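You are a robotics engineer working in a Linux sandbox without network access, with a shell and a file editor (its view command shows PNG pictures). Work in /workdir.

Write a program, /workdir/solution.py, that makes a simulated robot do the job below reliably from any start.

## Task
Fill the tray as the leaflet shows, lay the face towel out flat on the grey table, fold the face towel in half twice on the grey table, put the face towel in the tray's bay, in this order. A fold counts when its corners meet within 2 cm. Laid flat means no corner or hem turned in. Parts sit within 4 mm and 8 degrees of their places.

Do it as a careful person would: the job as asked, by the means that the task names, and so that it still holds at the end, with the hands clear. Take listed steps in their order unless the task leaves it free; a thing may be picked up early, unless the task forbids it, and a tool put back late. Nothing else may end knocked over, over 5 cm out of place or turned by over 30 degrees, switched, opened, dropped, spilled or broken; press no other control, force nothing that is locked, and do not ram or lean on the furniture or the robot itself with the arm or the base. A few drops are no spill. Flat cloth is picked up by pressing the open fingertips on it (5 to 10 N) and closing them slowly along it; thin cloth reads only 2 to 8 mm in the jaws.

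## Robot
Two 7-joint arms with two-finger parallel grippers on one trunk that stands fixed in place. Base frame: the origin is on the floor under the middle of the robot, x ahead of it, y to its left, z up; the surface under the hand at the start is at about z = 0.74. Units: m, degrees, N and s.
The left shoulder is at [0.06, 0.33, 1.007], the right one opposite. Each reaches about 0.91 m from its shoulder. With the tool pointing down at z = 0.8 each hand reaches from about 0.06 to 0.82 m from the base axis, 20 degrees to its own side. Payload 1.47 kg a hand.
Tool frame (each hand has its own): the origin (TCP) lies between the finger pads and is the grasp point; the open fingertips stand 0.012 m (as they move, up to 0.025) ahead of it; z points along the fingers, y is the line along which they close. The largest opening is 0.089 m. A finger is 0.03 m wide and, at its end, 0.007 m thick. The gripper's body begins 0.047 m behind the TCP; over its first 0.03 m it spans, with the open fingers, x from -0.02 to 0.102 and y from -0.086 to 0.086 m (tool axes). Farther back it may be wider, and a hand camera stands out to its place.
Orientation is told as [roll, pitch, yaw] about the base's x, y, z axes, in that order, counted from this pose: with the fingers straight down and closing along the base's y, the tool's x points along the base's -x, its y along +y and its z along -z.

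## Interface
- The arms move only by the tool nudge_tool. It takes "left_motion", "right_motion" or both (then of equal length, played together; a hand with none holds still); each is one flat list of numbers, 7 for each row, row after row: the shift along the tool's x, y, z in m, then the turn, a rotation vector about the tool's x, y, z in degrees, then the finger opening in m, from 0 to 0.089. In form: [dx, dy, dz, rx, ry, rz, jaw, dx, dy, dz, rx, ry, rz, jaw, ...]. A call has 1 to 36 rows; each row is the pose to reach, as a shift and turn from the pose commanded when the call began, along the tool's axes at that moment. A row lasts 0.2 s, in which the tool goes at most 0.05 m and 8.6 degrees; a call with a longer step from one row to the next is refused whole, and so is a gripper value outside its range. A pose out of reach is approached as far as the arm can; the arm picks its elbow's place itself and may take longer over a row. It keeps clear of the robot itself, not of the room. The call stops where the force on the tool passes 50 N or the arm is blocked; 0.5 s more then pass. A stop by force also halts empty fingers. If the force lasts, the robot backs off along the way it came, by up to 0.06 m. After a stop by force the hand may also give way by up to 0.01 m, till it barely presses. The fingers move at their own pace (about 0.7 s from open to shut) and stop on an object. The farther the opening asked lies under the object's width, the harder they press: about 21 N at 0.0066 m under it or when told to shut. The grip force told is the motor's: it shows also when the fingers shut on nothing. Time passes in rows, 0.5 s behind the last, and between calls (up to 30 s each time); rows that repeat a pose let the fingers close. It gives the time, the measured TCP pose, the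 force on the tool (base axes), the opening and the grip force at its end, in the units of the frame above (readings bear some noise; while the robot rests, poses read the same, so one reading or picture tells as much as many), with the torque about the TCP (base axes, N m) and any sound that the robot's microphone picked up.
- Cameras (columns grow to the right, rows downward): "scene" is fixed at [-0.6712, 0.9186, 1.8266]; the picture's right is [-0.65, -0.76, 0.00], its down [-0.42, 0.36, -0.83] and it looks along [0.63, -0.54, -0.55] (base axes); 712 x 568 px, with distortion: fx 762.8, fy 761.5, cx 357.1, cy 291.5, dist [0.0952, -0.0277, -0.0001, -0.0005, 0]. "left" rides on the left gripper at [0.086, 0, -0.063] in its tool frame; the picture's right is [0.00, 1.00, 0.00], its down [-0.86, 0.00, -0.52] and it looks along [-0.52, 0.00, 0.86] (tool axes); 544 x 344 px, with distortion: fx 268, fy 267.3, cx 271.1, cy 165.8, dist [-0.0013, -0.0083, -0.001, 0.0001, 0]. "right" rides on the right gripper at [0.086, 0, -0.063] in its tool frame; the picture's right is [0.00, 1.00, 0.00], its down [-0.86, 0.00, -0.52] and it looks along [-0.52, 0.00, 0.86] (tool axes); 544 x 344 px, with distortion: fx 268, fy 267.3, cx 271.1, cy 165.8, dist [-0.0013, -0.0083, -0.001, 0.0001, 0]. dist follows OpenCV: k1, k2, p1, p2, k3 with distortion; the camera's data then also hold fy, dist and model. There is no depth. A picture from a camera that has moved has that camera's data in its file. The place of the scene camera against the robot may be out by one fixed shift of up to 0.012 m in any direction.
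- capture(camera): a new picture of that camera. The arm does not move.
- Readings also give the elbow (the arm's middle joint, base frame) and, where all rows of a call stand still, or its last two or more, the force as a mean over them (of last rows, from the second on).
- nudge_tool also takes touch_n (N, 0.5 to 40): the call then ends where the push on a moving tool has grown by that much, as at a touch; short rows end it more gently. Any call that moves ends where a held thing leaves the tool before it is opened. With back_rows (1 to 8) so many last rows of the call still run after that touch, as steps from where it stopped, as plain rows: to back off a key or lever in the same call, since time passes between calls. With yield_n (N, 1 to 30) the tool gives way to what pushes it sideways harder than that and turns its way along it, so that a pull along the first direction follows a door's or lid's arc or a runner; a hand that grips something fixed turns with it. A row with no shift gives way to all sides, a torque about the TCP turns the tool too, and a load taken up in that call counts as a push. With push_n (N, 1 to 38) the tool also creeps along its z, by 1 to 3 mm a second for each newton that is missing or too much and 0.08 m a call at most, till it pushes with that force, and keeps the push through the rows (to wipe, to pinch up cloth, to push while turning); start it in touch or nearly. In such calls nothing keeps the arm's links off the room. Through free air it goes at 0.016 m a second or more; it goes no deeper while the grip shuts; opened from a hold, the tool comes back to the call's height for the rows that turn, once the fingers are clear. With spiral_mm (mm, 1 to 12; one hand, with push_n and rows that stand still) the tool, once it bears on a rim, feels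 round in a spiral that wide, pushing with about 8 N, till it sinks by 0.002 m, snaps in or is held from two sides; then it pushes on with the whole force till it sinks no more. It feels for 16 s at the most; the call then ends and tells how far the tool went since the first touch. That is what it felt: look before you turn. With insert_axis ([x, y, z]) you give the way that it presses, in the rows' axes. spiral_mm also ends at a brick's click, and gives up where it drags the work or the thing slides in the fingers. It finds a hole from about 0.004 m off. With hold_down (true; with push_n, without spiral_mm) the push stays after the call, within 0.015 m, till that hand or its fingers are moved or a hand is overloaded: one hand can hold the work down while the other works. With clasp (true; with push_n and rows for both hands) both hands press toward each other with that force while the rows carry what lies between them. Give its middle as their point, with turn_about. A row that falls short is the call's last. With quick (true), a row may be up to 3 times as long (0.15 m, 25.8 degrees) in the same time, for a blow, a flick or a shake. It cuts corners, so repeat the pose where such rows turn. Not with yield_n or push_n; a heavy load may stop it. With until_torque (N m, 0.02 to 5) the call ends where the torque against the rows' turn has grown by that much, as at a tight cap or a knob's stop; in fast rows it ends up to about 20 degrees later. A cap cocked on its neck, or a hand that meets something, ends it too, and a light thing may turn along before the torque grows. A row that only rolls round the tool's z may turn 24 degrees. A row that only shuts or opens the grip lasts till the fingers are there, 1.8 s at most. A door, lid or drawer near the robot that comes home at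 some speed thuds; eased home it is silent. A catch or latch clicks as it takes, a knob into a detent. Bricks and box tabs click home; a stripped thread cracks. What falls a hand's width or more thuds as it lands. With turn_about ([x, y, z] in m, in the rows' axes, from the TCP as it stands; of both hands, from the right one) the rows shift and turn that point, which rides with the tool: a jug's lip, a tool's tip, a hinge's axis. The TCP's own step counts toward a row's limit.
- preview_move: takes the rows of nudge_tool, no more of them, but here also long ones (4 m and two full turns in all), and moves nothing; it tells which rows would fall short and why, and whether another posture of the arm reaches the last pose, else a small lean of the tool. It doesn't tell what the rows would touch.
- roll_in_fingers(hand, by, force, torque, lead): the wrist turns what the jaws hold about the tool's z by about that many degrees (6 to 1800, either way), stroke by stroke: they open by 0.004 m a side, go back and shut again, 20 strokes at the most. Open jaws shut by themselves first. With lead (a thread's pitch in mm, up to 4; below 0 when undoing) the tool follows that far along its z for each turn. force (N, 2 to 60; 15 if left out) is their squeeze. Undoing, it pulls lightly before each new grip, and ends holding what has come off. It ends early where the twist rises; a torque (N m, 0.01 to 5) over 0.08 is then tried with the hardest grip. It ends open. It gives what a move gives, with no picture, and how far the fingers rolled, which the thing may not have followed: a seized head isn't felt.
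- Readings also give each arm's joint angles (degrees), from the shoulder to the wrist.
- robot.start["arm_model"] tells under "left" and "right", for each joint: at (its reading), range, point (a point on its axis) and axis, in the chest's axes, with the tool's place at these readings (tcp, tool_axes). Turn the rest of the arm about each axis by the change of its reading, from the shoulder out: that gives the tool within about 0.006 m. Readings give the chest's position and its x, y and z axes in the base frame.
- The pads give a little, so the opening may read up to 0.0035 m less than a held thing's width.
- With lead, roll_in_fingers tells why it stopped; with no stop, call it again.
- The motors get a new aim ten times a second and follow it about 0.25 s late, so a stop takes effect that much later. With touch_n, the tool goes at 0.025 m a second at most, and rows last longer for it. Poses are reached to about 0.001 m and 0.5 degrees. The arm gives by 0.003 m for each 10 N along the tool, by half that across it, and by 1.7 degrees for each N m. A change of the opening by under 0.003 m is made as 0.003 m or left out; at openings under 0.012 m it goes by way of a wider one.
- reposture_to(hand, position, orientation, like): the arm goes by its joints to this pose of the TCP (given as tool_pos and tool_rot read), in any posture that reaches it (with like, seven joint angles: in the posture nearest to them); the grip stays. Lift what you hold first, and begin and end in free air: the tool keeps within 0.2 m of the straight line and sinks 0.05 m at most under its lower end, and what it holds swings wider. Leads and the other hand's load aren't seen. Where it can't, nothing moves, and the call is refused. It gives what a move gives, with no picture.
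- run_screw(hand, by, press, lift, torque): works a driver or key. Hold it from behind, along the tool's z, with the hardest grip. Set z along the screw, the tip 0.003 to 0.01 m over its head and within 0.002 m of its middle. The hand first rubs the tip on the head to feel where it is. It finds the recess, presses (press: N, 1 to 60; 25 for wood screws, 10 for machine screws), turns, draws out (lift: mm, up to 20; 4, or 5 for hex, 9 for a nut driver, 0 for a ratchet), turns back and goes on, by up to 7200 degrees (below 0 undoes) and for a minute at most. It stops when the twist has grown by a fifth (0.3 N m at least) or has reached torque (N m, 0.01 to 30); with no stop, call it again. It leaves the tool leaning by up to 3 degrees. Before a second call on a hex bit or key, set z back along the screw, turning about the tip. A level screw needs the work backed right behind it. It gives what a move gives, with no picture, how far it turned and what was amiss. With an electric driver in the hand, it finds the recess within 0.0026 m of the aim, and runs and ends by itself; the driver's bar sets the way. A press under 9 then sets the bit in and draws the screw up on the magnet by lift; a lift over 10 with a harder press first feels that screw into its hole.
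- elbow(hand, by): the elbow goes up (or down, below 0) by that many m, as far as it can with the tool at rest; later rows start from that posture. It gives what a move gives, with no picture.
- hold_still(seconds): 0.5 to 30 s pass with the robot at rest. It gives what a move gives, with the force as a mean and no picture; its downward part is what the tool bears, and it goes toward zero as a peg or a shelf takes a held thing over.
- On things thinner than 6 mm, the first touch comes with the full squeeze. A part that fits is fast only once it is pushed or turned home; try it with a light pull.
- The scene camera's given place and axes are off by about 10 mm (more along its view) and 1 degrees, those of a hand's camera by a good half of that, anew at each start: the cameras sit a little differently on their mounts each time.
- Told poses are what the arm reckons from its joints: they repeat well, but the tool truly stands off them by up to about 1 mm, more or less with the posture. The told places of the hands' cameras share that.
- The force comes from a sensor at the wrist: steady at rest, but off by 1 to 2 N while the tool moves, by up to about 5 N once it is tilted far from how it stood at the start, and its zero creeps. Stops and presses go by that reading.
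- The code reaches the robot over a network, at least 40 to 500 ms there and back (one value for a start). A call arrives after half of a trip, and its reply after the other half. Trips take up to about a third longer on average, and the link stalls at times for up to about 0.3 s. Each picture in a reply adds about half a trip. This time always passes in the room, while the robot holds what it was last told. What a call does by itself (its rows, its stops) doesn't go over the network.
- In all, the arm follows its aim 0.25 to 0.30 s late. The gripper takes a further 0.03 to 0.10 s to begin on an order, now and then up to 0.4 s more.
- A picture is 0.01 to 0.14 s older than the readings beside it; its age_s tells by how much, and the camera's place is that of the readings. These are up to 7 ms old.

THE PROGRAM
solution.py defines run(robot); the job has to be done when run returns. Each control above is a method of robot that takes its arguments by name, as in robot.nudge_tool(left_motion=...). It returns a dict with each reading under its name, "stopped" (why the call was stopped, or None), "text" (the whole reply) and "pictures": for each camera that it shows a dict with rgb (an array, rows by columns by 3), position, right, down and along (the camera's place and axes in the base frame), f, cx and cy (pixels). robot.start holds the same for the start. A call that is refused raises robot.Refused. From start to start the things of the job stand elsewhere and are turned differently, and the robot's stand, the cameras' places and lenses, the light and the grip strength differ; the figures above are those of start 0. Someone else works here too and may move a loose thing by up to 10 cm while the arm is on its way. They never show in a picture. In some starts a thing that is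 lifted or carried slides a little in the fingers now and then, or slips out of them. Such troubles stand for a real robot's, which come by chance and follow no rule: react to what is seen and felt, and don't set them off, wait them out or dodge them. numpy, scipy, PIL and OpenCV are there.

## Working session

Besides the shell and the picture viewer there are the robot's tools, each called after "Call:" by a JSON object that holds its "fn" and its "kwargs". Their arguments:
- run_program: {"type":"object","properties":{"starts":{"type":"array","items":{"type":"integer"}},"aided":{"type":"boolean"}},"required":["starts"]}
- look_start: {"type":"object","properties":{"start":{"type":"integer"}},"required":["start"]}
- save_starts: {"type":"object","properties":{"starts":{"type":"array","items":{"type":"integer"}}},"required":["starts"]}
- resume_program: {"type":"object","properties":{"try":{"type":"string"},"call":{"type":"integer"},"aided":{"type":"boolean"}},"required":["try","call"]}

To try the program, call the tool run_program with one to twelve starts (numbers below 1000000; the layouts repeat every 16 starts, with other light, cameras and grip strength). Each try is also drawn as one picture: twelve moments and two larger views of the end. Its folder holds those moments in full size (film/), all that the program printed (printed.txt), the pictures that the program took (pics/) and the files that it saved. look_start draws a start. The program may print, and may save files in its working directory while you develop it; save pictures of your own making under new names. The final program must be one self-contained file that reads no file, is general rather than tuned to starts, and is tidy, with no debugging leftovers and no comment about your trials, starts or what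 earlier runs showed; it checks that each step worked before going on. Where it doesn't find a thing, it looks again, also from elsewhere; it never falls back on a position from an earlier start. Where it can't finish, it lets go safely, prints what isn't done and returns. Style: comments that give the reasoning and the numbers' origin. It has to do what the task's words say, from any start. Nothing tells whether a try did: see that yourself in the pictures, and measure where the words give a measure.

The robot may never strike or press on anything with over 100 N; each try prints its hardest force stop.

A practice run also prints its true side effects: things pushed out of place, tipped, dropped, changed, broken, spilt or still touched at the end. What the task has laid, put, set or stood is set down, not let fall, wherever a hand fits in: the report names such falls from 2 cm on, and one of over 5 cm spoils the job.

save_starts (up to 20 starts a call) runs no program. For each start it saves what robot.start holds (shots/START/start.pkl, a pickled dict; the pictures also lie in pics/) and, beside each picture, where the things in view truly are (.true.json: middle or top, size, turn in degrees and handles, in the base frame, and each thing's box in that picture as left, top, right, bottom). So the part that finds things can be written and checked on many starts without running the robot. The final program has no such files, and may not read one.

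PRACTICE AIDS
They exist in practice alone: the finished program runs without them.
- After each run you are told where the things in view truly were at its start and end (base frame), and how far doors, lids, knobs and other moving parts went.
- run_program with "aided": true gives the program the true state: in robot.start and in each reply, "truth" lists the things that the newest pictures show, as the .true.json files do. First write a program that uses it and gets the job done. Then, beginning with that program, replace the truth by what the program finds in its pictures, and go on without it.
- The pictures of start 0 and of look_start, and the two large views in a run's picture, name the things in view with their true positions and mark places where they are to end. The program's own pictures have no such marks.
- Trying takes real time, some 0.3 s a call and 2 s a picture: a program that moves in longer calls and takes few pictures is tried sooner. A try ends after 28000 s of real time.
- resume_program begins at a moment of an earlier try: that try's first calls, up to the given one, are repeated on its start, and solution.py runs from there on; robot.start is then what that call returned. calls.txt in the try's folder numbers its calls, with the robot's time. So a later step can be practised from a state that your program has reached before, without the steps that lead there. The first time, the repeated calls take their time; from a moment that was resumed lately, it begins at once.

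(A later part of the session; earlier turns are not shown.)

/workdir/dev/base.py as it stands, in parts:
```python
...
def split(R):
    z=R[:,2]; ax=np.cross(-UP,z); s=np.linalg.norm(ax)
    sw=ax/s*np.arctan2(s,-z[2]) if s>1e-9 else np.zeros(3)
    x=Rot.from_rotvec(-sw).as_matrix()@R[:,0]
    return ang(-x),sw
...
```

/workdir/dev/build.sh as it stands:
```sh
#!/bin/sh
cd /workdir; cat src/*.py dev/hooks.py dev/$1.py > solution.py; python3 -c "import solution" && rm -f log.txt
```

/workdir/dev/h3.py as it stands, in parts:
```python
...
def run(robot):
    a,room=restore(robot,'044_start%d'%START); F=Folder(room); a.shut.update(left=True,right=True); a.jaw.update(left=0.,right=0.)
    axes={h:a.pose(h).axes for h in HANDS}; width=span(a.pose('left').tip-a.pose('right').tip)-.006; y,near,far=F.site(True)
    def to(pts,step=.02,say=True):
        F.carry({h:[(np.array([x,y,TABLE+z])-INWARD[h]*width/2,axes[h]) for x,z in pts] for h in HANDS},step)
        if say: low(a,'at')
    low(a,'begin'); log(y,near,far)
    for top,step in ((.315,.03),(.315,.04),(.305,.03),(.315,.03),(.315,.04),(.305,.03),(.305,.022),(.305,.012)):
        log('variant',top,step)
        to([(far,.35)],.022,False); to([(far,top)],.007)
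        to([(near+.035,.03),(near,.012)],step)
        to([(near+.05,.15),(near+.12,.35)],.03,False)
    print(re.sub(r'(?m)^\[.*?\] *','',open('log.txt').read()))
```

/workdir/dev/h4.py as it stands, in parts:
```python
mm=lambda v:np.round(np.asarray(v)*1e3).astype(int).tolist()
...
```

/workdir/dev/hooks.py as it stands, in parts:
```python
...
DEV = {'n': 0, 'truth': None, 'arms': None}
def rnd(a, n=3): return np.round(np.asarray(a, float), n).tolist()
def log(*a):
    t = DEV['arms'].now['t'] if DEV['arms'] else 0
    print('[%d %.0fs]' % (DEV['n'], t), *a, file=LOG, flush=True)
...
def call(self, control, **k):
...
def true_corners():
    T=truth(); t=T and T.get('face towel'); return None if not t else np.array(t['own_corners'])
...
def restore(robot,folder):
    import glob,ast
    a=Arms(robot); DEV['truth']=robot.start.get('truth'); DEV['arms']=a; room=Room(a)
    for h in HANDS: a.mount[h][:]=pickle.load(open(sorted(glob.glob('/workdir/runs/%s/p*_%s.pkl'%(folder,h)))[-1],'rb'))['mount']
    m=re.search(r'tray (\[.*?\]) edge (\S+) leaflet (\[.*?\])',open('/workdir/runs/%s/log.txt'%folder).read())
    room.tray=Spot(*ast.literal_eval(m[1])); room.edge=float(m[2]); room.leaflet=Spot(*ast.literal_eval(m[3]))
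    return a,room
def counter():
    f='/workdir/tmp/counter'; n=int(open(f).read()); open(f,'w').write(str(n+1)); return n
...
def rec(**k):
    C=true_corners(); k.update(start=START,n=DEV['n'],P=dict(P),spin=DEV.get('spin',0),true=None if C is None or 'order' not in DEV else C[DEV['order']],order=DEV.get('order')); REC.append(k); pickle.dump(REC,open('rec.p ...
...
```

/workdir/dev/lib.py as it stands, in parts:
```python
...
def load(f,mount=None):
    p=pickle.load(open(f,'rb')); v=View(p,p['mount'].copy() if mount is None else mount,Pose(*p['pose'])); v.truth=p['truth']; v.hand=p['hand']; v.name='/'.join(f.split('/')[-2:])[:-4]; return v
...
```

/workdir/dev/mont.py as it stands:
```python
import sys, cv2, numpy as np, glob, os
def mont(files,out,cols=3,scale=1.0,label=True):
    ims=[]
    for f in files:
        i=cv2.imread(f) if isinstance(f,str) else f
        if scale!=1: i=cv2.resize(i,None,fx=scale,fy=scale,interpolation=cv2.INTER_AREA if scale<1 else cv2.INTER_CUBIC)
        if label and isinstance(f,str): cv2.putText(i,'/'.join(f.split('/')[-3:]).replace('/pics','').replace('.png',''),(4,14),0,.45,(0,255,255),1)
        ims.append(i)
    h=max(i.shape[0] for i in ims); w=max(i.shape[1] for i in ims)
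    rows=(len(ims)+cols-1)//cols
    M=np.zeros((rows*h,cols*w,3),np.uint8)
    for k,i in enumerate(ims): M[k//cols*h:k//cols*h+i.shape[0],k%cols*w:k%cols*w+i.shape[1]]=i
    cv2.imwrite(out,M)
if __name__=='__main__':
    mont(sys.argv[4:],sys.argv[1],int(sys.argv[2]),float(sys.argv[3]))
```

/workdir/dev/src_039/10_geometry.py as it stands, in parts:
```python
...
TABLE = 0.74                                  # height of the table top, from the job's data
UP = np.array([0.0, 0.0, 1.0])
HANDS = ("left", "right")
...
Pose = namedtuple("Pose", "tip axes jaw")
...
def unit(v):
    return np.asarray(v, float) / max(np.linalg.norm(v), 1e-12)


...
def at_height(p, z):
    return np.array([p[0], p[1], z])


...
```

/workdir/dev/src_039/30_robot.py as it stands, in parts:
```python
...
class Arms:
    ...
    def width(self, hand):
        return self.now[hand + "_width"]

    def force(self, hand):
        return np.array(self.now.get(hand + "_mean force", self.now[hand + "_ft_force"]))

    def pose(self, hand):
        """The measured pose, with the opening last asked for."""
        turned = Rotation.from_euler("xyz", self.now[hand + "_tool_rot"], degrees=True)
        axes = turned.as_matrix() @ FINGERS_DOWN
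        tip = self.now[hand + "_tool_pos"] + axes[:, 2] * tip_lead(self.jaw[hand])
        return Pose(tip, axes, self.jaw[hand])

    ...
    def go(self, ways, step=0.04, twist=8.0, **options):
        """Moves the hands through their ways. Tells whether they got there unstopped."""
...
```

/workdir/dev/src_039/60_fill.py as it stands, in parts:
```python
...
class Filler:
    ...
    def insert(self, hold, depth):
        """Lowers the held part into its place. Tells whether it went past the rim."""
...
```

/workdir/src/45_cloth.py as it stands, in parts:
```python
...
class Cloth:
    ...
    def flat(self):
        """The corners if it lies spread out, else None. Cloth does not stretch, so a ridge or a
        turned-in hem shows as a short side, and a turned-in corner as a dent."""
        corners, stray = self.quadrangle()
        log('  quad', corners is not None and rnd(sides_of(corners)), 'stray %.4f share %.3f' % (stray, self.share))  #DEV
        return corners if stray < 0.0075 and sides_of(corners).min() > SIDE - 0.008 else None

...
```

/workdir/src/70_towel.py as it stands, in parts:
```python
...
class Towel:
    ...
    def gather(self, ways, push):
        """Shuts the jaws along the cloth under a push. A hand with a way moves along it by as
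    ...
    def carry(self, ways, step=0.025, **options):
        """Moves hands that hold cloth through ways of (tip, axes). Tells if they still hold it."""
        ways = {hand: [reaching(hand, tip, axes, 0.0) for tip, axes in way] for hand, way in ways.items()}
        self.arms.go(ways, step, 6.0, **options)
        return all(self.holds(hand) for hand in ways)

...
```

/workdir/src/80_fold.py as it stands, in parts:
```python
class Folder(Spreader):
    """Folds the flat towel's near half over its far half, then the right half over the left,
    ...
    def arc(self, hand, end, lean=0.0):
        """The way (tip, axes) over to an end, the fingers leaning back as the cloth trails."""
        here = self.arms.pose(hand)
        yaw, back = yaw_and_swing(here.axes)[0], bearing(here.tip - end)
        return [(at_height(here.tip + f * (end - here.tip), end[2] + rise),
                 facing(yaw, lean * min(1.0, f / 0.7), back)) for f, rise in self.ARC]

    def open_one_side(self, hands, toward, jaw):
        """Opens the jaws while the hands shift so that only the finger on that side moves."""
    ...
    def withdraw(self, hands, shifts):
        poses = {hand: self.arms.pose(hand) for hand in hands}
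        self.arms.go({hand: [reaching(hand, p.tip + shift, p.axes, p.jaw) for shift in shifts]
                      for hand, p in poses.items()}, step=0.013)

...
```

```bash
cd /workdir; cat > tmp/t7.py <<'EOF'
import sys,glob,pickle,re,numpy as np,ast
rows=[]
for run in sys.argv[1:]:
  for d in sorted(glob.glob('/workdir/runs/%s_start*'%run)):
    try: R=pickle.load(open(d+'/rec.pkl','rb'))
    except Exception: continue
    L=open(d+'/log.txt').read()
    J={int(l.split()[0]):[np.array(ast.literal_eval(x)) for x in re.findall(r'\[.*?\]',l)] for l in open(d+'/joints.txt')}
    for i,r in enumerate(R):
        if r['stage']==0 and i+2<len(R) and R[i+1]['stage']=='end1' and R[i+2]['stage']==1:
            e,h=R[i+1],R[i+2]; flat=r['quad']; T0=r['true']; ah=(flat[1]+flat[2]-flat[0]-flat[3]); ah/=np.linalg.norm(ah); le=np.cross([0,0,1],ah); M=np.array([ah,le,[0,0,1]]).T
            pins=[(m[2],float(m[4]),m[5],int(m[1]),float(m[3])) for m in re.finditer(r'\[(\d+) \d+s\]   pinch (\w+) end (\S+) w (\S+) corner\d (.*)',L) if r['n']<int(m[1])<e['n']]
            for k,(hand,n,f) in enumerate((('left',3,2),('right',0,1))):
                w=[p for p in pins if p[0]==hand][0]; mm=lambda v:np.round(v@M*1e3).astype(int)
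                print('%3d'%mm(h['true'][n]-e['tips'][k])[0],d[-12:],hand[0],'w %.1f z %.1f'%(w[1]*1e3,w[4]*1e3),w[2].replace('.0',''),'| tcp-corner before',mm(J[w[3]-1][2+k]-T0[n]),'after',mm(J[w[3]][2+k]-T0[n]),'side %.0f z0 %.0f'%(1e3*np.linalg.norm(T0[n]-T0[f]),1e3*(T0[n][2]-.74)),'| low moved',mm(e['true'][f]-T0[f])[0],mm(h['true'][f]-T0[f])[0],'| err',mm(h['true'][n]-h['true'][f]))
EOF
python3 tmp/t7.py 044 040 | sort -n | cut -c1-200
```

```text
 11 040_start438 r w 3.2 z 3.5 [-0, -15, 1] | tcp-corner before [-1 14 24] after [18 16 25] side 291 z0 3 | low moved -1 -2 | err [-5  4  5]
 13 040_start438 l w 2.9 z 2.6 [0, 18, 9] | tcp-corner before [ -3 -20  20] after [ 17 -20  21] side 295 z0 6 | low moved 1 1 | err [-7  2 13]
 13 044_start674 l w 4.8 z 3.2 [-1, 11, 12] | tcp-corner before [  2 -15  19] after [ 21 -16  20] side 297 z0 7 | low moved -1 -1 | err [ 0  3 10]
 14 040_start571 l w 5.0 z 3.3 [-1, 17, 14] | tcp-corner before [  5 -20  20] after [ 25 -21  20] side 297 z0 7 | low moved 2 1 | err [-3  5  7]
 15 040_start466 r w 7.0 z 4.0 [-0, -18, 10] | tcp-corner before [ 3 17 21] after [22 18 22] side 294 z0 6 | low moved -1 -2 | err [1 3 6]
 15 040_start536 l w 2.7 z 2.9 [-1, 15, 13] | tcp-corner before [  1 -17  20] after [ 21 -17  21] side 297 z0 6 | low moved -1 -2 | err [0 4 6]
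 15 044_start794 l w 3.5 z 3.8 [1, 23, 8] | tcp-corner before [ -1 -21  23] after [ 20 -20  23] side 297 z0 5 | low moved -1 -1 | err [-4  6  3]
 16 040_start400 r w 3.6 z 4.3 [-2, -10, -0] | tcp-corner before [ 2 13 24] after [21 15 25] side 294 z0 3 | low moved -6 -6 | err [ 5  9 19]
 17 040_start400 l w 6.0 z 3.4 [-0, 17, 13] | tcp-corner before [  3 -16  17] after [ 22 -16  18] side 289 z0 10 | low moved 0 2 | err [0 4 6]
 17 040_start463 l w 5.9 z 2.7 [2, 19, 14] | tcp-corner before [  1 -21  19] after [ 22 -21  20] side 295 z0 7 | low moved 4 3 | err [-5 10  8]
 17 040_start463 r w 4.8 z 3.1 [-2, -13, 12] | tcp-corner before [ 1 14 15] after [19 16 16] side 294 z0 11 | low moved -3 -3 | err [ 4 13 10]
 17 040_start516 r w 2.9 z 3.6 [-1, -17, 12] | tcp-corner before [ 3 17 19] after [23 19 20] side 292 z0 8 | low moved -7 -5 | err [8 7 8]
 17 044_start743 l w 2.8 z 3.5 [-2, 12, 13] | tcp-corner before [  3 -17  20] after [ 23 -18  21] side 294 z0 7 | low moved 1 -3 | err [ 4 -5 12]
 17 044_start761 r w 7.7 z 3.7 [0, -14, 13] | tcp-corner before [ 4 16 22] after [23 18 23] side 298 z0 5 | low moved -7 -11 | err [10  9 13]
 17 044_start780 r w 2.7 z 3.2 [1, -18, 14] | tcp-corner before [ 1 20 16] after [21 21 17] side 295 z0 10 | low moved -12 -13 | err [9 5 7]
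 18 040_start536 r w 4.3 z 4.0 [-3, -15, 3] | tcp-corner before [ 6 15 23] after [25 15 25] side 295 z0 3 | low moved 0 3 | err [-2  8 18]
 18 040_start571 r w 6.8 z 4.0 [-2, -15, 14] | tcp-corner before [ 4 15 20] after [23 16 21] side 295 z0 7 | low moved 0 -2 | err [ 5  8 11]
 18 044_start638 r w 6.8 z 3.3 [-1, -15, 15] | tcp-corner before [-1 17 13] after [17 19 13] side 291 z0 14 | low moved -3 -5 | err [5 7 8]
 18 044_start674 r w 3.6 z 2.8 [-0, -15, 2] | tcp-corner before [ 1 14 23] after [20 15 24] side 290 z0 3 | low moved 1 0 | err [-4  6  8]
 18 044_start725 r w 3.2 z 4.2 [-0, -18, 13] | tcp-corner before [ 2 20 21] after [22 21 23] side 289 z0 5 | low moved -4 -4 | err [-1  3  9]
 18 044_start743 l w 5.9 z 3.6 [-2, 15, -1] | tcp-corner before [  4 -19  24] after [ 24 -20  25] side 293 z0 3 | low moved 4 4 | err [ 0  2 13]
 18 044_start780 l w 4.0 z 7.7 [-0, 25, 6] | tcp-corner before [  0 -18  24] after [ 19 -19  24] side 296 z0 6 | low moved -3 -4 | err [6 1 5]
 18 044_start780 r w 3.6 z 3.7 [-1, -9, -1] | tcp-corner before [ 2 14 23] after [22 16 25] side 296 z0 3 | low moved -6 -7 | err [ 4 17 18]
 18 044_start794 r w 6.8 z 4.7 [2, -15, -4] | tcp-corner before [-2 15 24] after [16 18 26] side 296 z0 3 | low moved -10 -12 | err [ 7 14 19]
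 19 040_start516 l w 6.5 z 3.4 [-3, 13, 2] | tcp-corner before [  6 -17  24] after [ 26 -17  25] side 294 z0 3 | low moved 3 6 | err [-2  4 13]
 19 040_start589 l w 8.3 z 3.5 [-2, 13, 0] | tcp-corner before [  6 -13  24] after [ 27 -13  25] side 296 z0 3 | low moved 0 2 | err [-2  0 19]
 19 044_start638 l w 6.1 z 3.4 [-2, 10, -0] | tcp-corner before [  5 -15  24] after [ 25 -15  25] side 295 z0 3 | low moved 6 5 | err [ 0  6 11]
 19 044_start705 l w 5.9 z 3.5 [-1, 15, 12] | tcp-corner before [  2 -16  15] after [ 22 -16  16] side 291 z0 12 | low moved 1 1 | err [4 4 8]
 19 044_start725 l w 3.6 z 3.8 [-1, 15, 1] | tcp-corner before [  2 -14  22] after [ 22 -14  22] side 297 z0 6 | low moved -5 0 | err [ 1 -3 19]
 20 040_start466 l w 3.3 z 3.4 [-2, 15, 14] | tcp-corner before [  4 -17  22] after [ 24 -17  23] side 295 z0 5 | low moved 2 4 | err [-2  2  6]
 20 040_start589 r w 7.6 z 3.8 [-0, -16, 15] | tcp-corner before [ 4 18 16] after [23 19 18] side 291 z0 10 | low moved -2 -3 | err [9 6 7]
 22 044_start743 r w 5.9 z 2.9 [-0, -9, -1] | tcp-corner before [ 3 14 23] after [21 16 24] side 294 z0 3 | low moved 3 2 | err [ 0  8 18]
 23 044_start671 l w 6.1 z 3.4 [-3, 12, 9] | tcp-corner before [  3 -13  16] after [ 23 -13  17] side 296 z0 11 | low moved 3 2 | err [ 4 -1 13]
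 26 040_start483 l w 4.5 z 3.1 [-2, 12, -0] | tcp-corner before [  6 -14  24] after [ 26 -15  24] side 298 z0 3 | low moved 3 2 | err [ 6  3 17]
 26 044_start692 l w 7.1 z 4.1 [-4, 10, 8] | tcp-corner before [  2 -14  20] after [ 22 -14  21] side 295 z0 7 | low moved 1 2 | err [ 7 -1 13]
 26 044_start692 r w 7.7 z 5.1 [-1, -13, -3] | tcp-corner before [ 5 14 23] after [23 17 25] side 293 z0 4 | low moved 0 4 | err [ 5 10 14]
 27 044_start692 l w 4.1 z 3.8 [-2, 17, 1] | tcp-corner before [  4 -15  20] after [ 24 -15  21] side 297 z0 7 | low moved 0 0 | err [10  5 13]
 28 044_start743 r w 4.0 z 3.7 [-3, -1, 12] | tcp-corner before [ 3 13 20] after [23 15 22] side 295 z0 6 | low moved 0 -1 | err [ 7  6 11]
 33 044_start671 r w 8.3 z 3.1 [-3, -16, 2] | tcp-corner before [ 6 18 22] after [26 19 22] side 295 z0 5 | low moved -4 -1 | err [13 12 14]
 34 044_start646 r w 2.9 z 3.9 [-3, -12, 11] | tcp-corner before [ 2 13 18] after [22 16 19] side 293 z0 9 | low moved 10 10 | err [4 9 8]
 38 044_start761 l w 6.4 z 3.1 [-1, 15, 13] | tcp-corner before [  4 -21  18] after [ 24 -21  19] side 295 z0 8 | low moved 9 10 | err [14 -3  0]
 39 044_start646 l w 5.3 z 3.5 [-0, 15, 11] | tcp-corner before [  5 -21  23] after [ 25 -20  24] side 298 z0 4 | low moved 10 12 | err [10 -3  1]
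 40 044_start780 l w 4.0 z 10.0 [-3, 21, -6] | tcp-corner before [  2 -10  27] after [ 22 -10  28] side 292 z0 3 | low moved 17 18 | err [ 6  1 14]
 42 044_start705 r w 3.2 z 3.3 [-2, -14, 15] | tcp-corner before [ 0 15 15] after [20 17 15] side 290 z0 12 | low moved 8 13 | err [13 11 -1]
 43 040_start483 r w 3.2 z 3.7 [-0, -17, 14] | tcp-corner before [ 4 21 17] after [23 23 18] side 295 z0 10 | low moved 3 6 | err [21 11  0]
 47 044_start692 r w 5.3 z 2.3 [1, -16, 9] | tcp-corner before [ 1 17 19] after [20 18 19] side 293 z0 7 | low moved 3 7 | err [19 14 -2]
```

```bash
cd /workdir; ls runs/047_start692 runs/047_start692/pics; cat > dev/h4.py <<'EOF'
mm=lambda v:np.round(np.asarray(v)*1e3).astype(int).tolist()
def run(robot):
    a,room=restore(robot,'044_start%d'%START); F=Folder(room); a.jaw.update(left=.042,right=.042)
    R=pickle.load(open('/workdir/runs/044_start%d/rec.pkl'%START,'rb')); DEV['order']=R[0]['order']; flat=R[0]['quad']; T0=R[0]['true']
    ahead=unit(flat[1]+flat[2]-flat[0]-flat[3]); v=counter()
    def say(tag):
        C=true_corners()[DEV['order']]
        log(tag,'R',mm(C[0]-T0[0]),'far',mm(C[1]-T0[1]),'tip',mm(a.pose('right').tip-T0[0]),'L',mm(C[3]-T0[3]),'far',mm(C[2]-T0[2]),'tip',mm(a.pose('left').tip-T0[3]),[a.width(h) for h in HANDS],[rnd(a.force(h),1) for h in HANDS])
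        for h in HANDS: cv2.imwrite('s_%s_%s.png'%(tag,h),a.call('capture',camera=h)['pictures'][h]['rgb'][...,::-1])
    say('0')
    F.gather({h:ahead for h in HANDS},7.0); say('1')
    F.carry({h:[(a.pose(h).tip+UP*.03+ahead*.008,a.pose(h).axes)] for h in HANDS},.016); say('2')
    print(re.sub(r'(?m)^\[.*?\] *','',open('log.txt').read()))
EOF
sh dev/build.sh h4
```

```text
runs/047_start692:
calls.txt
film
film.png
joints.txt
log.txt
printed.txt
solution.pyls: cannot access 'runs/047_start692/pics': No such file or directory
```

Call:
{"fn": "resume_program", "kwargs": {"try": "044_start692", "call": 62, "aided": true}}

```text
start 692: the program ran to its end; ended at 186 s after 8 calls; force stops 0; side effects: gt towel is still touched; picture: runs/048_start692/film.png
truly, at the start (base frame, m): small soap dish middle [0.347, -0.463, 0.751], turned -158.0 degrees; bath foam bottle middle [0.471, -0.324, 0.782], turned 50.0 degrees; lip balm stick middle [0.635, -0.459, 0.771], turned -105.0 degrees; body oil bottle middle [0.744, -0.301, 0.776], turned 115.0 degrees; foot soak jar middle [0.396, -0.385, 0.766], turned -176.0 degrees; round guest soap middle [0.582, -0.417, 0.751], turned 75.0 degrees; face towel middle [0.489, 0.144, 0.758], its own corners [[0.453, 0.208, 0.743], [0.371, 0.123, 0.743], [0.61, 0.029, 0.743], [0.518, 0.266, 0.745]], 43% lying open; grey table top [0.62, 0.059, 0.74], turned 90.0 degrees; tray's bay top [0.411, -0.167, 0.746], turned 90.0 degrees; guest tray middle [0.445, -0.166, 0.751], turned -90.0 degrees
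truly, at the end (base frame, m): small soap dish middle [0.347, -0.463, 0.751], turned -158.0 degrees; bath foam bottle middle [0.471, -0.324, 0.782], turned 50.0 degrees; lip balm stick middle [0.635, -0.459, 0.771], turned -105.0 degrees; body oil bottle middle [0.744, -0.301, 0.776], turned 115.0 degrees; foot soak jar middle [0.396, -0.385, 0.766], turned -176.0 degrees; round guest soap middle [0.582, -0.417, 0.751], turned 75.0 degrees; face towel middle [0.477, 0.253, 0.747], its own corners [[0.616, 0.406, 0.743], [0.354, 0.392, 0.772], [0.364, 0.104, 0.778], [0.626, 0.108, 0.747]], 92% lying open; grey table top [0.62, 0.059, 0.74], turned 90.0 degrees; tray's bay top [0.411, -0.167, 0.746], turned 90.0 degrees; guest tray middle [0.445, -0.166, 0.751], turned -90.0 degrees; leaflet middle [0.783, 0.049, 0.873], turned -94.0 degrees
0 R [0, 1, -4] far [0, 0, 0] tip [3, 17, -5] L [0, 0, -1] far [0, 0, 0] tip [7, -16, -3] [0.042, 0.0411] [[-0.3, 0.0, 0.9], [0.2, -0.2, 0.7]]
pinch left end 0.0043 w 0.0053 corner1 [-1.0, 16.0, -1.0]
pinch right end 0.0023 w 0.0032 corner2 [-0.0, -16.0, 10.0]
1 R [23, 3, 5] far [0, 1, 0] tip [23, 19, -5] L [26, 1, -4] far [-3, 1, 0] tip [27, -15, -3] [0.0053, 0.0032] [[-1.8, -1.2, 7.1], [-0.3, 0.2, 6.8]]
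2 R [31, 2, 31] far [0, 1, 0] tip [31, 17, 21] L [33, 1, 25] far [-2, 1, 0] tip [34, -15, 26] [0.0053, 0.0032] [[-0.4, -0.4, 0.5], [0.4, 0.3, -0.1]]
```

```bash
cd /workdir; python3 - <<'EOF'
import cv2,sys
sys.path.insert(0,'dev')
from mont import mont
ims=[cv2.imread('runs/048_start692/s_%s_%s.png'%(t,h))[150:344,150:400] for h in ('right','left') for t in '012']
ims=[cv2.convertScaleAbs(i,alpha=1.5) for i in ims]
mont(ims,'tmp/m.png',3,2.0)
EOF
```

```text
(no output)
```

View /workdir/tmp/m.png

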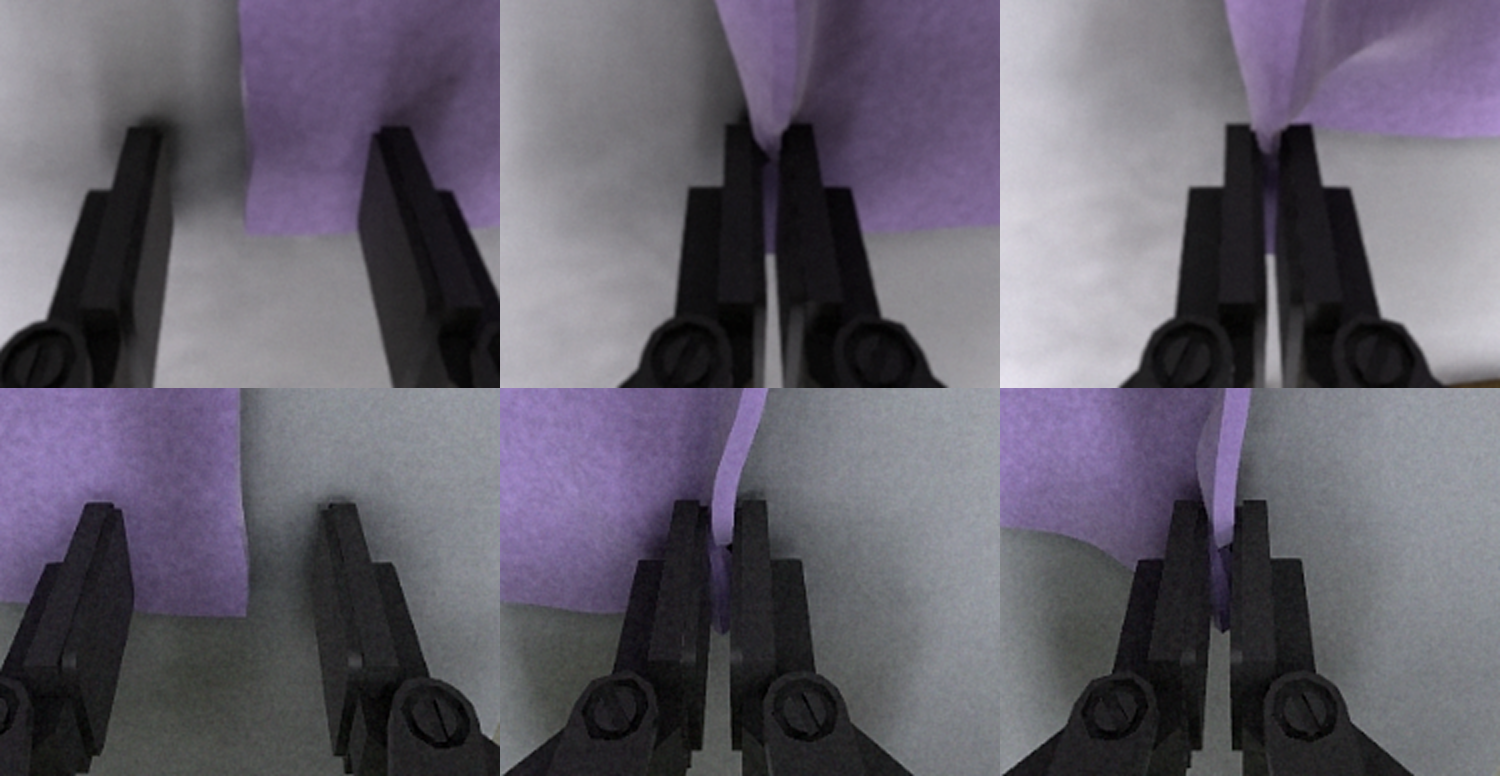

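```bash
cd /workdir; python3 - <<'EOF'
s=open('dev/h4.py').read()
s=s.replace("a.jaw.update(left=.042,right=.042)","a.shut.update(left=True,right=True); a.jaw.update(left=0.,right=0.)").replace("    F.gather({h:ahead for h in HANDS},7.0); say('1')\n","    F.carry({h:[(a.pose(h).tip+UP*.012,a.pose(h).axes)] for h in HANDS},.016); say('1')\n")
s=s.replace("    print(re","""    for j in (.012,.02,.03): F.open_one_side(HANDS,ahead,j); say('j%d'%(j*1e3))
    print(re""").replace("UP*.03+ahead*.008","UP*-.008")
open('dev/h4.py','w').write(s)
EOF
sh dev/build.sh h4
```

```text
(no output)
```

Call:
{"fn": "resume_program", "kwargs": {"try": "044_start692", "call": 63, "aided": true}}

```text
start 692: the program ran to its end; ended at 203 s after 17 calls; force stops 0; side effects: gt towel is still touched; picture: runs/049_start692/film.png
truly, at the start (base frame, m): small soap dish middle [0.347, -0.463, 0.751], turned -158.0 degrees; bath foam bottle middle [0.471, -0.324, 0.782], turned 50.0 degrees; lip balm stick middle [0.635, -0.459, 0.771], turned -105.0 degrees; body oil bottle middle [0.744, -0.301, 0.776], turned 115.0 degrees; foot soak jar middle [0.396, -0.385, 0.766], turned -176.0 degrees; round guest soap middle [0.582, -0.417, 0.751], turned 75.0 degrees; face towel middle [0.489, 0.144, 0.758], its own corners [[0.453, 0.208, 0.743], [0.371, 0.123, 0.743], [0.61, 0.029, 0.743], [0.518, 0.266, 0.745]], 43% lying open; grey table top [0.62, 0.059, 0.74], turned 90.0 degrees; tray's bay top [0.411, -0.167, 0.746], turned 90.0 degrees; guest tray middle [0.445, -0.166, 0.751], turned -90.0 degrees
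truly, at the end (base frame, m): small soap dish middle [0.347, -0.463, 0.751], turned -158.0 degrees; bath foam bottle middle [0.471, -0.324, 0.782], turned 50.0 degrees; lip balm stick middle [0.635, -0.459, 0.771], turned -105.0 degrees; body oil bottle middle [0.744, -0.301, 0.776], turned 115.0 degrees; foot soak jar middle [0.396, -0.385, 0.766], turned -176.0 degrees; round guest soap middle [0.582, -0.417, 0.751], turned 75.0 degrees; face towel middle [0.479, 0.254, 0.744], its own corners [[0.616, 0.406, 0.743], [0.349, 0.392, 0.746], [0.358, 0.106, 0.745], [0.627, 0.108, 0.747]], 95% lying open; grey table top [0.62, 0.059, 0.74], turned 90.0 degrees; tray's bay top [0.411, -0.167, 0.746], turned 90.0 degrees; guest tray middle [0.445, -0.166, 0.751], turned -90.0 degrees; leaflet middle [0.783, 0.049, 0.873], turned -94.0 degrees
0 R [23, 3, 4] far [1, 1, 0] tip [22, 18, -5] L [26, 2, -2] far [-3, 1, 0] tip [28, -15, -3] [0.0041, 0.0053] [[-1.5, -1.5, 6.6], [-1.4, 0.4, 6.9]]
1 R [23, 2, 13] far [1, 1, 0] tip [23, 17, 4] L [25, 2, 8] far [-2, 1, 0] tip [27, -16, 7] [0.0041, 0.0048] [[-0.7, -0.3, 0.2], [0.2, 0.3, 0.3]]
2 R [23, 1, 5] far [1, 1, 0] tip [22, 17, -4] L [26, 2, -1] far [-2, 1, 0] tip [27, -16, -2] [0.0041, 0.0048] [[-0.5, -0.7, 1.2], [0.8, 0.4, 1.5]]
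j12 R [23, 4, 6] far [1, 1, 0] tip [25, 17, -4] L [27, 2, 0] far [-2, 1, 0] tip [30, -15, -1] [0.0104, 0.0121] [[-0.4, -0.2, 0.5], [0.3, -0.1, 0.5]]
j20 R [24, 4, 1] far [1, 1, 0] tip [29, 17, -4] L [28, 1, -1] far [-2, 1, 0] tip [36, -16, -1] [0.0196, 0.0201] [[-0.7, -0.2, 0.3], [0.2, -0.5, -0.1]]
j30 R [25, 4, -2] far [1, 1, 0] tip [35, 17, -3] L [28, 1, 0] far [-2, 1, 0] tip [41, -15, 0] [0.0299, 0.0299] [[-0.5, 0.2, 0.4], [0.2, 0.1, 0.4]]
```

```bash
cd /workdir; python3 - <<'EOF'
import cv2,sys
sys.path.insert(0,'dev')
from mont import mont
ims=[cv2.imread('runs/049_start692/s_%s_%s.png'%(t,h))[90:344,150:400] for h in ('right','left') for t in ('0','1','j12','j20','j30')]
ims=[cv2.convertScaleAbs(i,alpha=1.5) for i in ims]
mont(ims,'tmp/m.png',5,1.3)
EOF
```

```text
(no output)
```

View /workdir/tmp/m.png

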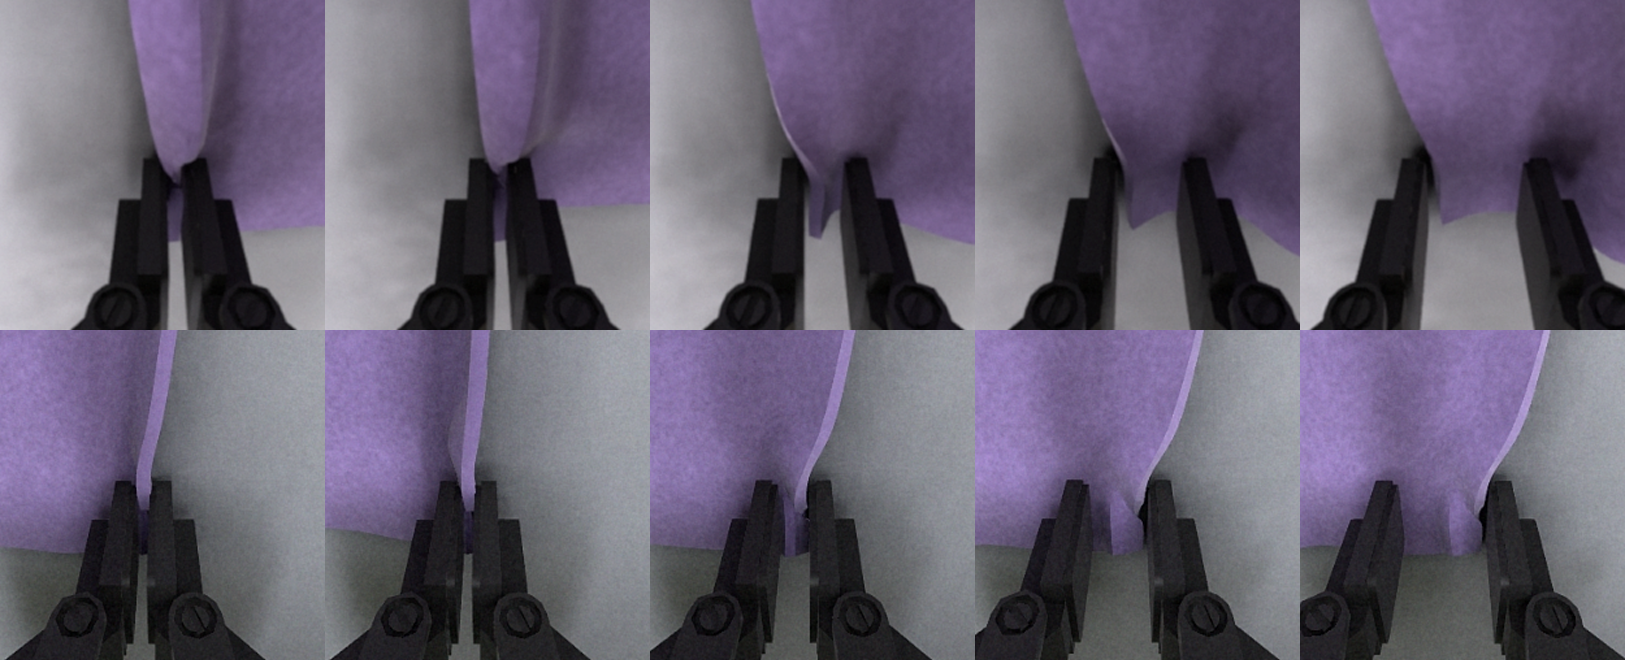

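```bash
cd /workdir; cat > dev/h4.py <<'EOF'
mm=lambda v:np.round(np.asarray(v)*1e3).astype(int).tolist()
def run(robot):
    a,room=restore(robot,'044_start%d'%START); F=Folder(room); a.shut.update(left=True,right=True); a.jaw.update(left=0.,right=0.)
    R=pickle.load(open('/workdir/runs/044_start%d/rec.pkl'%START,'rb')); DEV['order']=R[0]['order']; flat=R[0]['quad']; T0=R[0]['true']
    ahead=unit(flat[1]+flat[2]-flat[0]-flat[3]); v=counter()
    def say(tag):
        C=true_corners()[DEV['order']]
        log(tag,'R',mm(C[0]-a.pose('right').tip),'far',mm(C[1]-T0[1]),'L',mm(C[3]-a.pose('left').tip),'far',mm(C[2]-T0[2]),[a.width(h) for h in HANDS],[rnd(a.force(h),1) for h in HANDS])
        for h in HANDS: cv2.imwrite('s_%s_%s.png'%(tag,h),a.call('capture',camera=h)['pictures'][h]['rgb'][...,::-1])
    ways={h:F.arc(h,R[1]['tips'][k]) for k,h in enumerate(HANDS)}
    for k,(i,j) in enumerate(((0,2),(2,4),(4,6),(6,8))):
        F.carry({h:w[i:j] for h,w in ways.items()},.016); say(str(k))
    for j in (.012,.02,.03,.045): F.open_one_side(HANDS,ahead,j); say('j%d'%(j*1e3))
    F.withdraw(HANDS,(UP*.02,)); say('up')
    print(re.sub(r'(?m)^\[.*?\] *','',open('log.txt').read()))
EOF
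sh dev/build.sh h4
```

```text
(no output)
```

Call:
{"fn": "resume_program", "kwargs": {"try": "044_start692", "call": 63, "aided": true}}

```text
start 692: the program ran to its end; ended at 212 s after 27 calls; force stops 0; side effects: none; picture: runs/050_start692/film.png
truly, at the start (base frame, m): small soap dish middle [0.347, -0.463, 0.751], turned -158.0 degrees; bath foam bottle middle [0.471, -0.324, 0.782], turned 50.0 degrees; lip balm stick middle [0.635, -0.459, 0.771], turned -105.0 degrees; body oil bottle middle [0.744, -0.301, 0.776], turned 115.0 degrees; foot soak jar middle [0.396, -0.385, 0.766], turned -176.0 degrees; round guest soap middle [0.582, -0.417, 0.751], turned 75.0 degrees; face towel middle [0.489, 0.144, 0.758], its own corners [[0.453, 0.208, 0.743], [0.371, 0.123, 0.743], [0.61, 0.029, 0.743], [0.518, 0.266, 0.745]], 43% lying open; grey table top [0.62, 0.059, 0.74], turned 90.0 degrees; tray's bay top [0.411, -0.167, 0.746], turned 90.0 degrees; guest tray middle [0.445, -0.166, 0.751], turned -90.0 degrees
truly, at the end (base frame, m): small soap dish middle [0.347, -0.463, 0.751], turned -158.0 degrees; bath foam bottle middle [0.471, -0.324, 0.782], turned 50.0 degrees; lip balm stick middle [0.635, -0.459, 0.771], turned -105.0 degrees; body oil bottle middle [0.744, -0.301, 0.776], turned 115.0 degrees; foot soak jar middle [0.396, -0.385, 0.766], turned -176.0 degrees; round guest soap middle [0.582, -0.417, 0.751], turned 75.0 degrees; face towel middle [0.563, 0.258, 0.747], its own corners [[0.619, 0.406, 0.743], [0.629, 0.411, 0.756], [0.652, 0.123, 0.744], [0.635, 0.108, 0.745]], 52% lying open; grey table top [0.62, 0.059, 0.74], turned 90.0 degrees; tray's bay top [0.411, -0.167, 0.746],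 turned 90.0 degrees; leaflet middle [0.783, 0.049, 0.873], turned -94.0 degrees; guest tray middle [0.445, -0.166, 0.751], turned -90.0 degrees
0 R [1, -16, 9] far [1, 1, 0] L [-1, 18, 2] far [-2, 1, 0] [0.0041, 0.0048] [[-0.6, -0.3, 0.2], [0.5, 0.2, -0.2]]
1 R [1, -16, 9] far [1, 1, 0] L [-1, 17, 2] far [-2, 1, 0] [0.0041, 0.0048] [[-0.4, -0.6, -0.1], [0.9, 0.4, 0.1]]
2 R [1, -16, 9] far [1, 1, 0] L [-1, 17, 3] far [-2, 1, 0] [0.0041, 0.0048] [[-0.2, -0.7, 0.5], [0.2, 0.6, 0.1]]
3 R [1, -16, 9] far [5, 1, -1] L [-1, 17, 2] far [0, 2, 0] [0.0041, 0.0048] [[-0.8, -1.1, 1.4], [0.3, 1.1, 1.0]]
j12 R [-1, -13, 13] far [10, 2, -2] L [-3, 16, 5] far [2, 0, 0] [0.0116, 0.0124] [[-0.6, -0.1, 0.4], [0.2, -0.5, 0.6]]
j20 R [1, -10, 24] far [10, 2, -1] L [6, 16, 21] far [1, 1, 0] [0.0189, 0.0184] [[-0.3, -0.3, -0.1], [0.3, -0.2, 0.3]]
j30 R [12, -5, 29] far [9, 2, 0] L [9, 19, 13] far [1, 2, 0] [0.0281, 0.0299] [[-0.6, -0.2, 0.3], [0.2, -0.1, 0.2]]
j45 R [21, -7, 17] far [9, 2, 1] L [5, 20, 5] far [1, 1, 0] [0.0452, 0.0456] [[-0.8, -0.1, 0.2], [0.0, -0.1, 0.2]]
up R [26, -8, -26] far [9, 1, -2] L [5, 21, -16] far [1, 1, 0] [0.0452, 0.0456] [[-0.6, -0.3, -0.3], [0.3, -0.6, 0.4]]
```

```bash
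cd /workdir; python3 - <<'EOF'
import cv2,sys
sys.path.insert(0,'dev')
from mont import mont
ims=[cv2.imread('runs/050_start692/s_%s_%s.png'%(t,h))[20:320,140:410] for h in ('right',) for t in ('0','1','2','3','j12','j20','j30','j45')]
ims=[cv2.convertScaleAbs(i,alpha=1.5) for i in ims]
mont(ims,'tmp/m.png',4,1.4)
EOF
```

```text
(no output)
```

View /workdir/tmp/m.png

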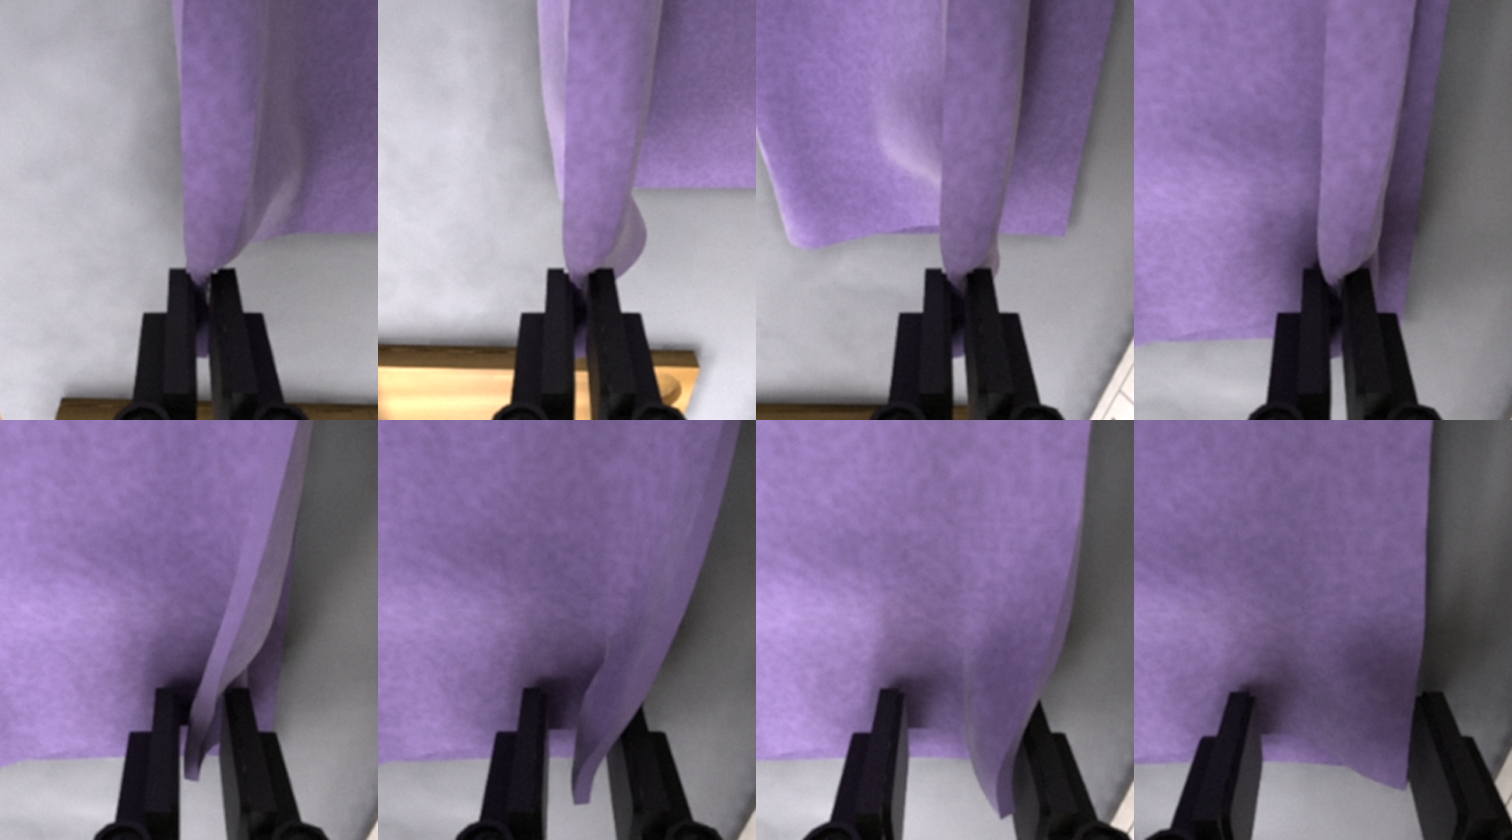

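```bash
cd /workdir; cat > dev/h5.py <<'EOF'
mm=lambda v:np.round(np.asarray(v)*1e3).astype(int).tolist()
def run(robot):
    a,room=restore(robot,'044_start%d'%START); F=Folder(room); a.jaw.update(left=.045,right=.045)
    R=pickle.load(open('/workdir/runs/044_start%d/rec.pkl'%START,'rb')); DEV['order']=R[0]['order']; flat=R[0]['quad']; T0=true_corners()[DEV['order']]
    ahead=unit(flat[1]+flat[2]-flat[0]-flat[3]); left=np.cross(UP,ahead)
    def say(tag):
        C=true_corners()[DEV['order']]; D=C-T0; T0[:]=C
        log(tag,'R top',mm(D[0]),'low',mm(D[1]),'L top',mm(D[3]),'low',mm(D[2]),'| err R',mm(C[0]-C[1]),'L',mm(C[3]-C[2]),rnd(a.force('right'),1),mm(a.pose('right').tip[2]-TABLE))
    say('0')
    def drag(h,back,by,z,push=None):
        C=true_corners()[DEV['order']]; k=0 if h=='right' else 3
        p=at_height(C[k]-ahead*back+left*(.025 if k==0 else -.025),TABLE+z); ax=a.pose(h).axes
        a.go({h:[Pose(p+UP*.025,ax,.004),Pose(p,ax,.004)]},.015)
        say('  down')
        a.go({h:Pose(p+by,ax,.004)},.004,**({'push_n':push} if push else {})); say('  slid')
        a.go({h:Pose(p+by+UP*.03,ax,.004)},.015); say('drag %s back %g by %s z %g push %s'%(h,back,mm(by),z,push))
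    drag('right',.06,-ahead*.018,.009)
    drag('left',.04,-ahead*.012,.007)
    drag('right',.03,-ahead*.012,.0075)
    drag('right',.03,ahead*.012,.0075)
    drag('left',.03,ahead*.012,.0085)
    drag('right',.03,-left*.012,.0075)
    print(re.sub(r'(?m)^\[.*?\] *','',open('log.txt').read()))
EOF
sh dev/build.sh h5
```

```text
(no output)
```

Call:
{"fn": "resume_program", "kwargs": {"try": "044_start692", "call": 66, "aided": true}}

```text
start 692: the program ran to its end; ended at 224 s after 18 calls; force stops 0; side effects: none; picture: runs/051_start692/film.png
truly, at the start (base frame, m): small soap dish middle [0.347, -0.463, 0.751], turned -158.0 degrees; bath foam bottle middle [0.471, -0.324, 0.782], turned 50.0 degrees; lip balm stick middle [0.635, -0.459, 0.771], turned -105.0 degrees; body oil bottle middle [0.744, -0.301, 0.776], turned 115.0 degrees; foot soak jar middle [0.396, -0.385, 0.766], turned -176.0 degrees; round guest soap middle [0.582, -0.417, 0.751], turned 75.0 degrees; face towel middle [0.489, 0.144, 0.758], its own corners [[0.453, 0.208, 0.743], [0.371, 0.123, 0.743], [0.61, 0.029, 0.743], [0.518, 0.266, 0.745]], 43% lying open; grey table top [0.62, 0.059, 0.74], turned 90.0 degrees; tray's bay top [0.411, -0.167, 0.746], turned 90.0 degrees; guest tray middle [0.445, -0.166, 0.751], turned -90.0 degrees
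truly, at the end (base frame, m): small soap dish middle [0.347, -0.463, 0.751], turned -158.0 degrees; bath foam bottle middle [0.471, -0.324, 0.782], turned 50.0 degrees; lip balm stick middle [0.635, -0.459, 0.771], turned -105.0 degrees; body oil bottle middle [0.744, -0.301, 0.776], turned 115.0 degrees; foot soak jar middle [0.396, -0.385, 0.766], turned -176.0 degrees; round guest soap middle [0.582, -0.417, 0.751], turned 75.0 degrees; face towel middle [0.559, 0.248, 0.747], its own corners [[0.627, 0.391, 0.743], [0.639, 0.396, 0.755], [0.635, 0.103, 0.744], [0.615, 0.092, 0.745]], 52% lying open; grey table top [0.62, 0.059, 0.74], turned 90.0 degrees; tray's bay top [0.411, -0.167, 0.746], turned 90.0 degrees; leaflet middle [0.783, 0.049, 0.873], turned -94.0 degrees; guest tray middle [0.445, -0.166, 0.751], turned -90.0 degrees
 R top [0, 0, 0] low [0, 1, 1] L top [0, 0, 0] low [0, 0, 0] | err R [19, 14, -3] L [10, 5, 13] [0.3, -0.3, 0.7] 10
slid R top [-21, -5, 1] low [-19, -2, 0] L top [2, -2, -1] low [2, -2, 0] | err R [17, 11, -2] L [10, 5, 12] [0.9, -0.3, 0.6] 9
drag right back 0.06 by [-18, -1, 0] z 0.009 push None R top [1, -2, -1] low [0, -2, -1] L top [0, 0, 1] low [0, 0, 0] | err R [18, 11, -2] L [10, 5, 13] [0.2, -0.2, -0.4] 38
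down R top [0, 0, 0] low [0, 0, 0] L top [-3, -1, 3] low [-1, -1, 0] | err R [18, 11, -2] L [8, 5, 16] [0.3, -0.1, -0.2] 38
slid R top [1, 1, 0] low [1, 1, 0] L top [-11, 1, -1] low [-10, 1, 0] | err R [18, 11, -2] L [7, 5, 15] [0.3, -0.1, -0.2] 38
drag left back 0.04 by [-12, 0, 0] z 0.007 push None R top [0, 0, 0] low [0, 0, 0] L top [3, 2, -3] low [-1, 1, 0] | err R [18, 11, -2] L [11, 6, 12] [0.2, -0.1, 0.1] 38
down R top [1, 0, 0] low [0, -1, -2] L top [0, 0, 0] low [0, 0, 0] | err R [19, 12, 0] L [11, 6, 12] [0.0, 0.0, 1.2] 9
slid R top [-13, -1, 0] low [-12, 0, 0] L top [3, -3, 0] low [3, -2, 0] | err R [18, 11, 0] L [11, 5, 12] [1.3, -0.4, 2.4] 7
drag right back 0.03 by [-12, 0, 0] z 0.0075 push None R top [2, -2, 1] low [2, -1, 3] L top [0, 0, 0] low [0, 0, 0] | err R [18, 10, -2] L [11, 5, 12] [0.5, -0.4, -0.1] 37
down R top [1, 0, -1] low [0, 0, -3] L top [0, 0, 0] low [0, 0, 0] | err R [19, 10, 0] L [11, 5, 12] [0.2, 0.0, 1.1] 9
slid R top [11, 1, 0] low [11, 0, 0] L top [-1, 0, 0] low [0, 0, 0] | err R [19, 11, 0] L [10, 5, 12] [-0.1, 0.3, 1.9] 8
drag right back 0.03 by [12, 0, 0] z 0.0075 push None R top [0, 1, 0] low [0, 0, 2] L top [0, 0, 0] low [0, 0, 0] | err R [19, 12, -2] L [10, 5, 12] [0.1, 0.0, 0.4] 36
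down R top [0, 0, 0] low [0, 0, 0] L top [0, 0, 1] low [-1, 0, 0] | err R [19, 12, -2] L [11, 5, 13] [0.1, -0.1, 0.1] 36
slid R top [-1, -2, 0] low [-1, -1, 0] L top [11, 0, 0] low [12, 0, 0] | err R [19, 11, -2] L [10, 5, 13] [0.1, -0.1, 0.3] 36
drag left back 0.03 by [12, 0, 0] z 0.0085 push None R top [0, 0, 0] low [0, 0, 0] L top [1, 0, -1] low [0, 0, 0] | err R [19, 11, -2] L [11, 5, 12] [0.2, -0.2, 0.2] 36
down R top [2, 0, 0] low [1, 0, -2] L top [0, 0, 0] low [0, 0, 0] | err R [20, 11, 0] L [11, 5, 12] [-0.1, 0.6, 1.6] 8
slid R top [-1, -11, 0] low [0, -11, 0] L top [5, -11, 0] low [5, -11, 0] | err R [19, 11, 0] L [11, 5, 12] [0.6, 0.9, 1.9] 7
drag right back 0.03 by [0, -12, 0] z 0.0075 push None R top [0, -1, 1] low [-1, -1, 2] L top [1, -1, 0] low [0, -1, 0] | err R [20, 11, -1] L [12, 5, 12] [0.1, -0.1, 0.1] 37
```

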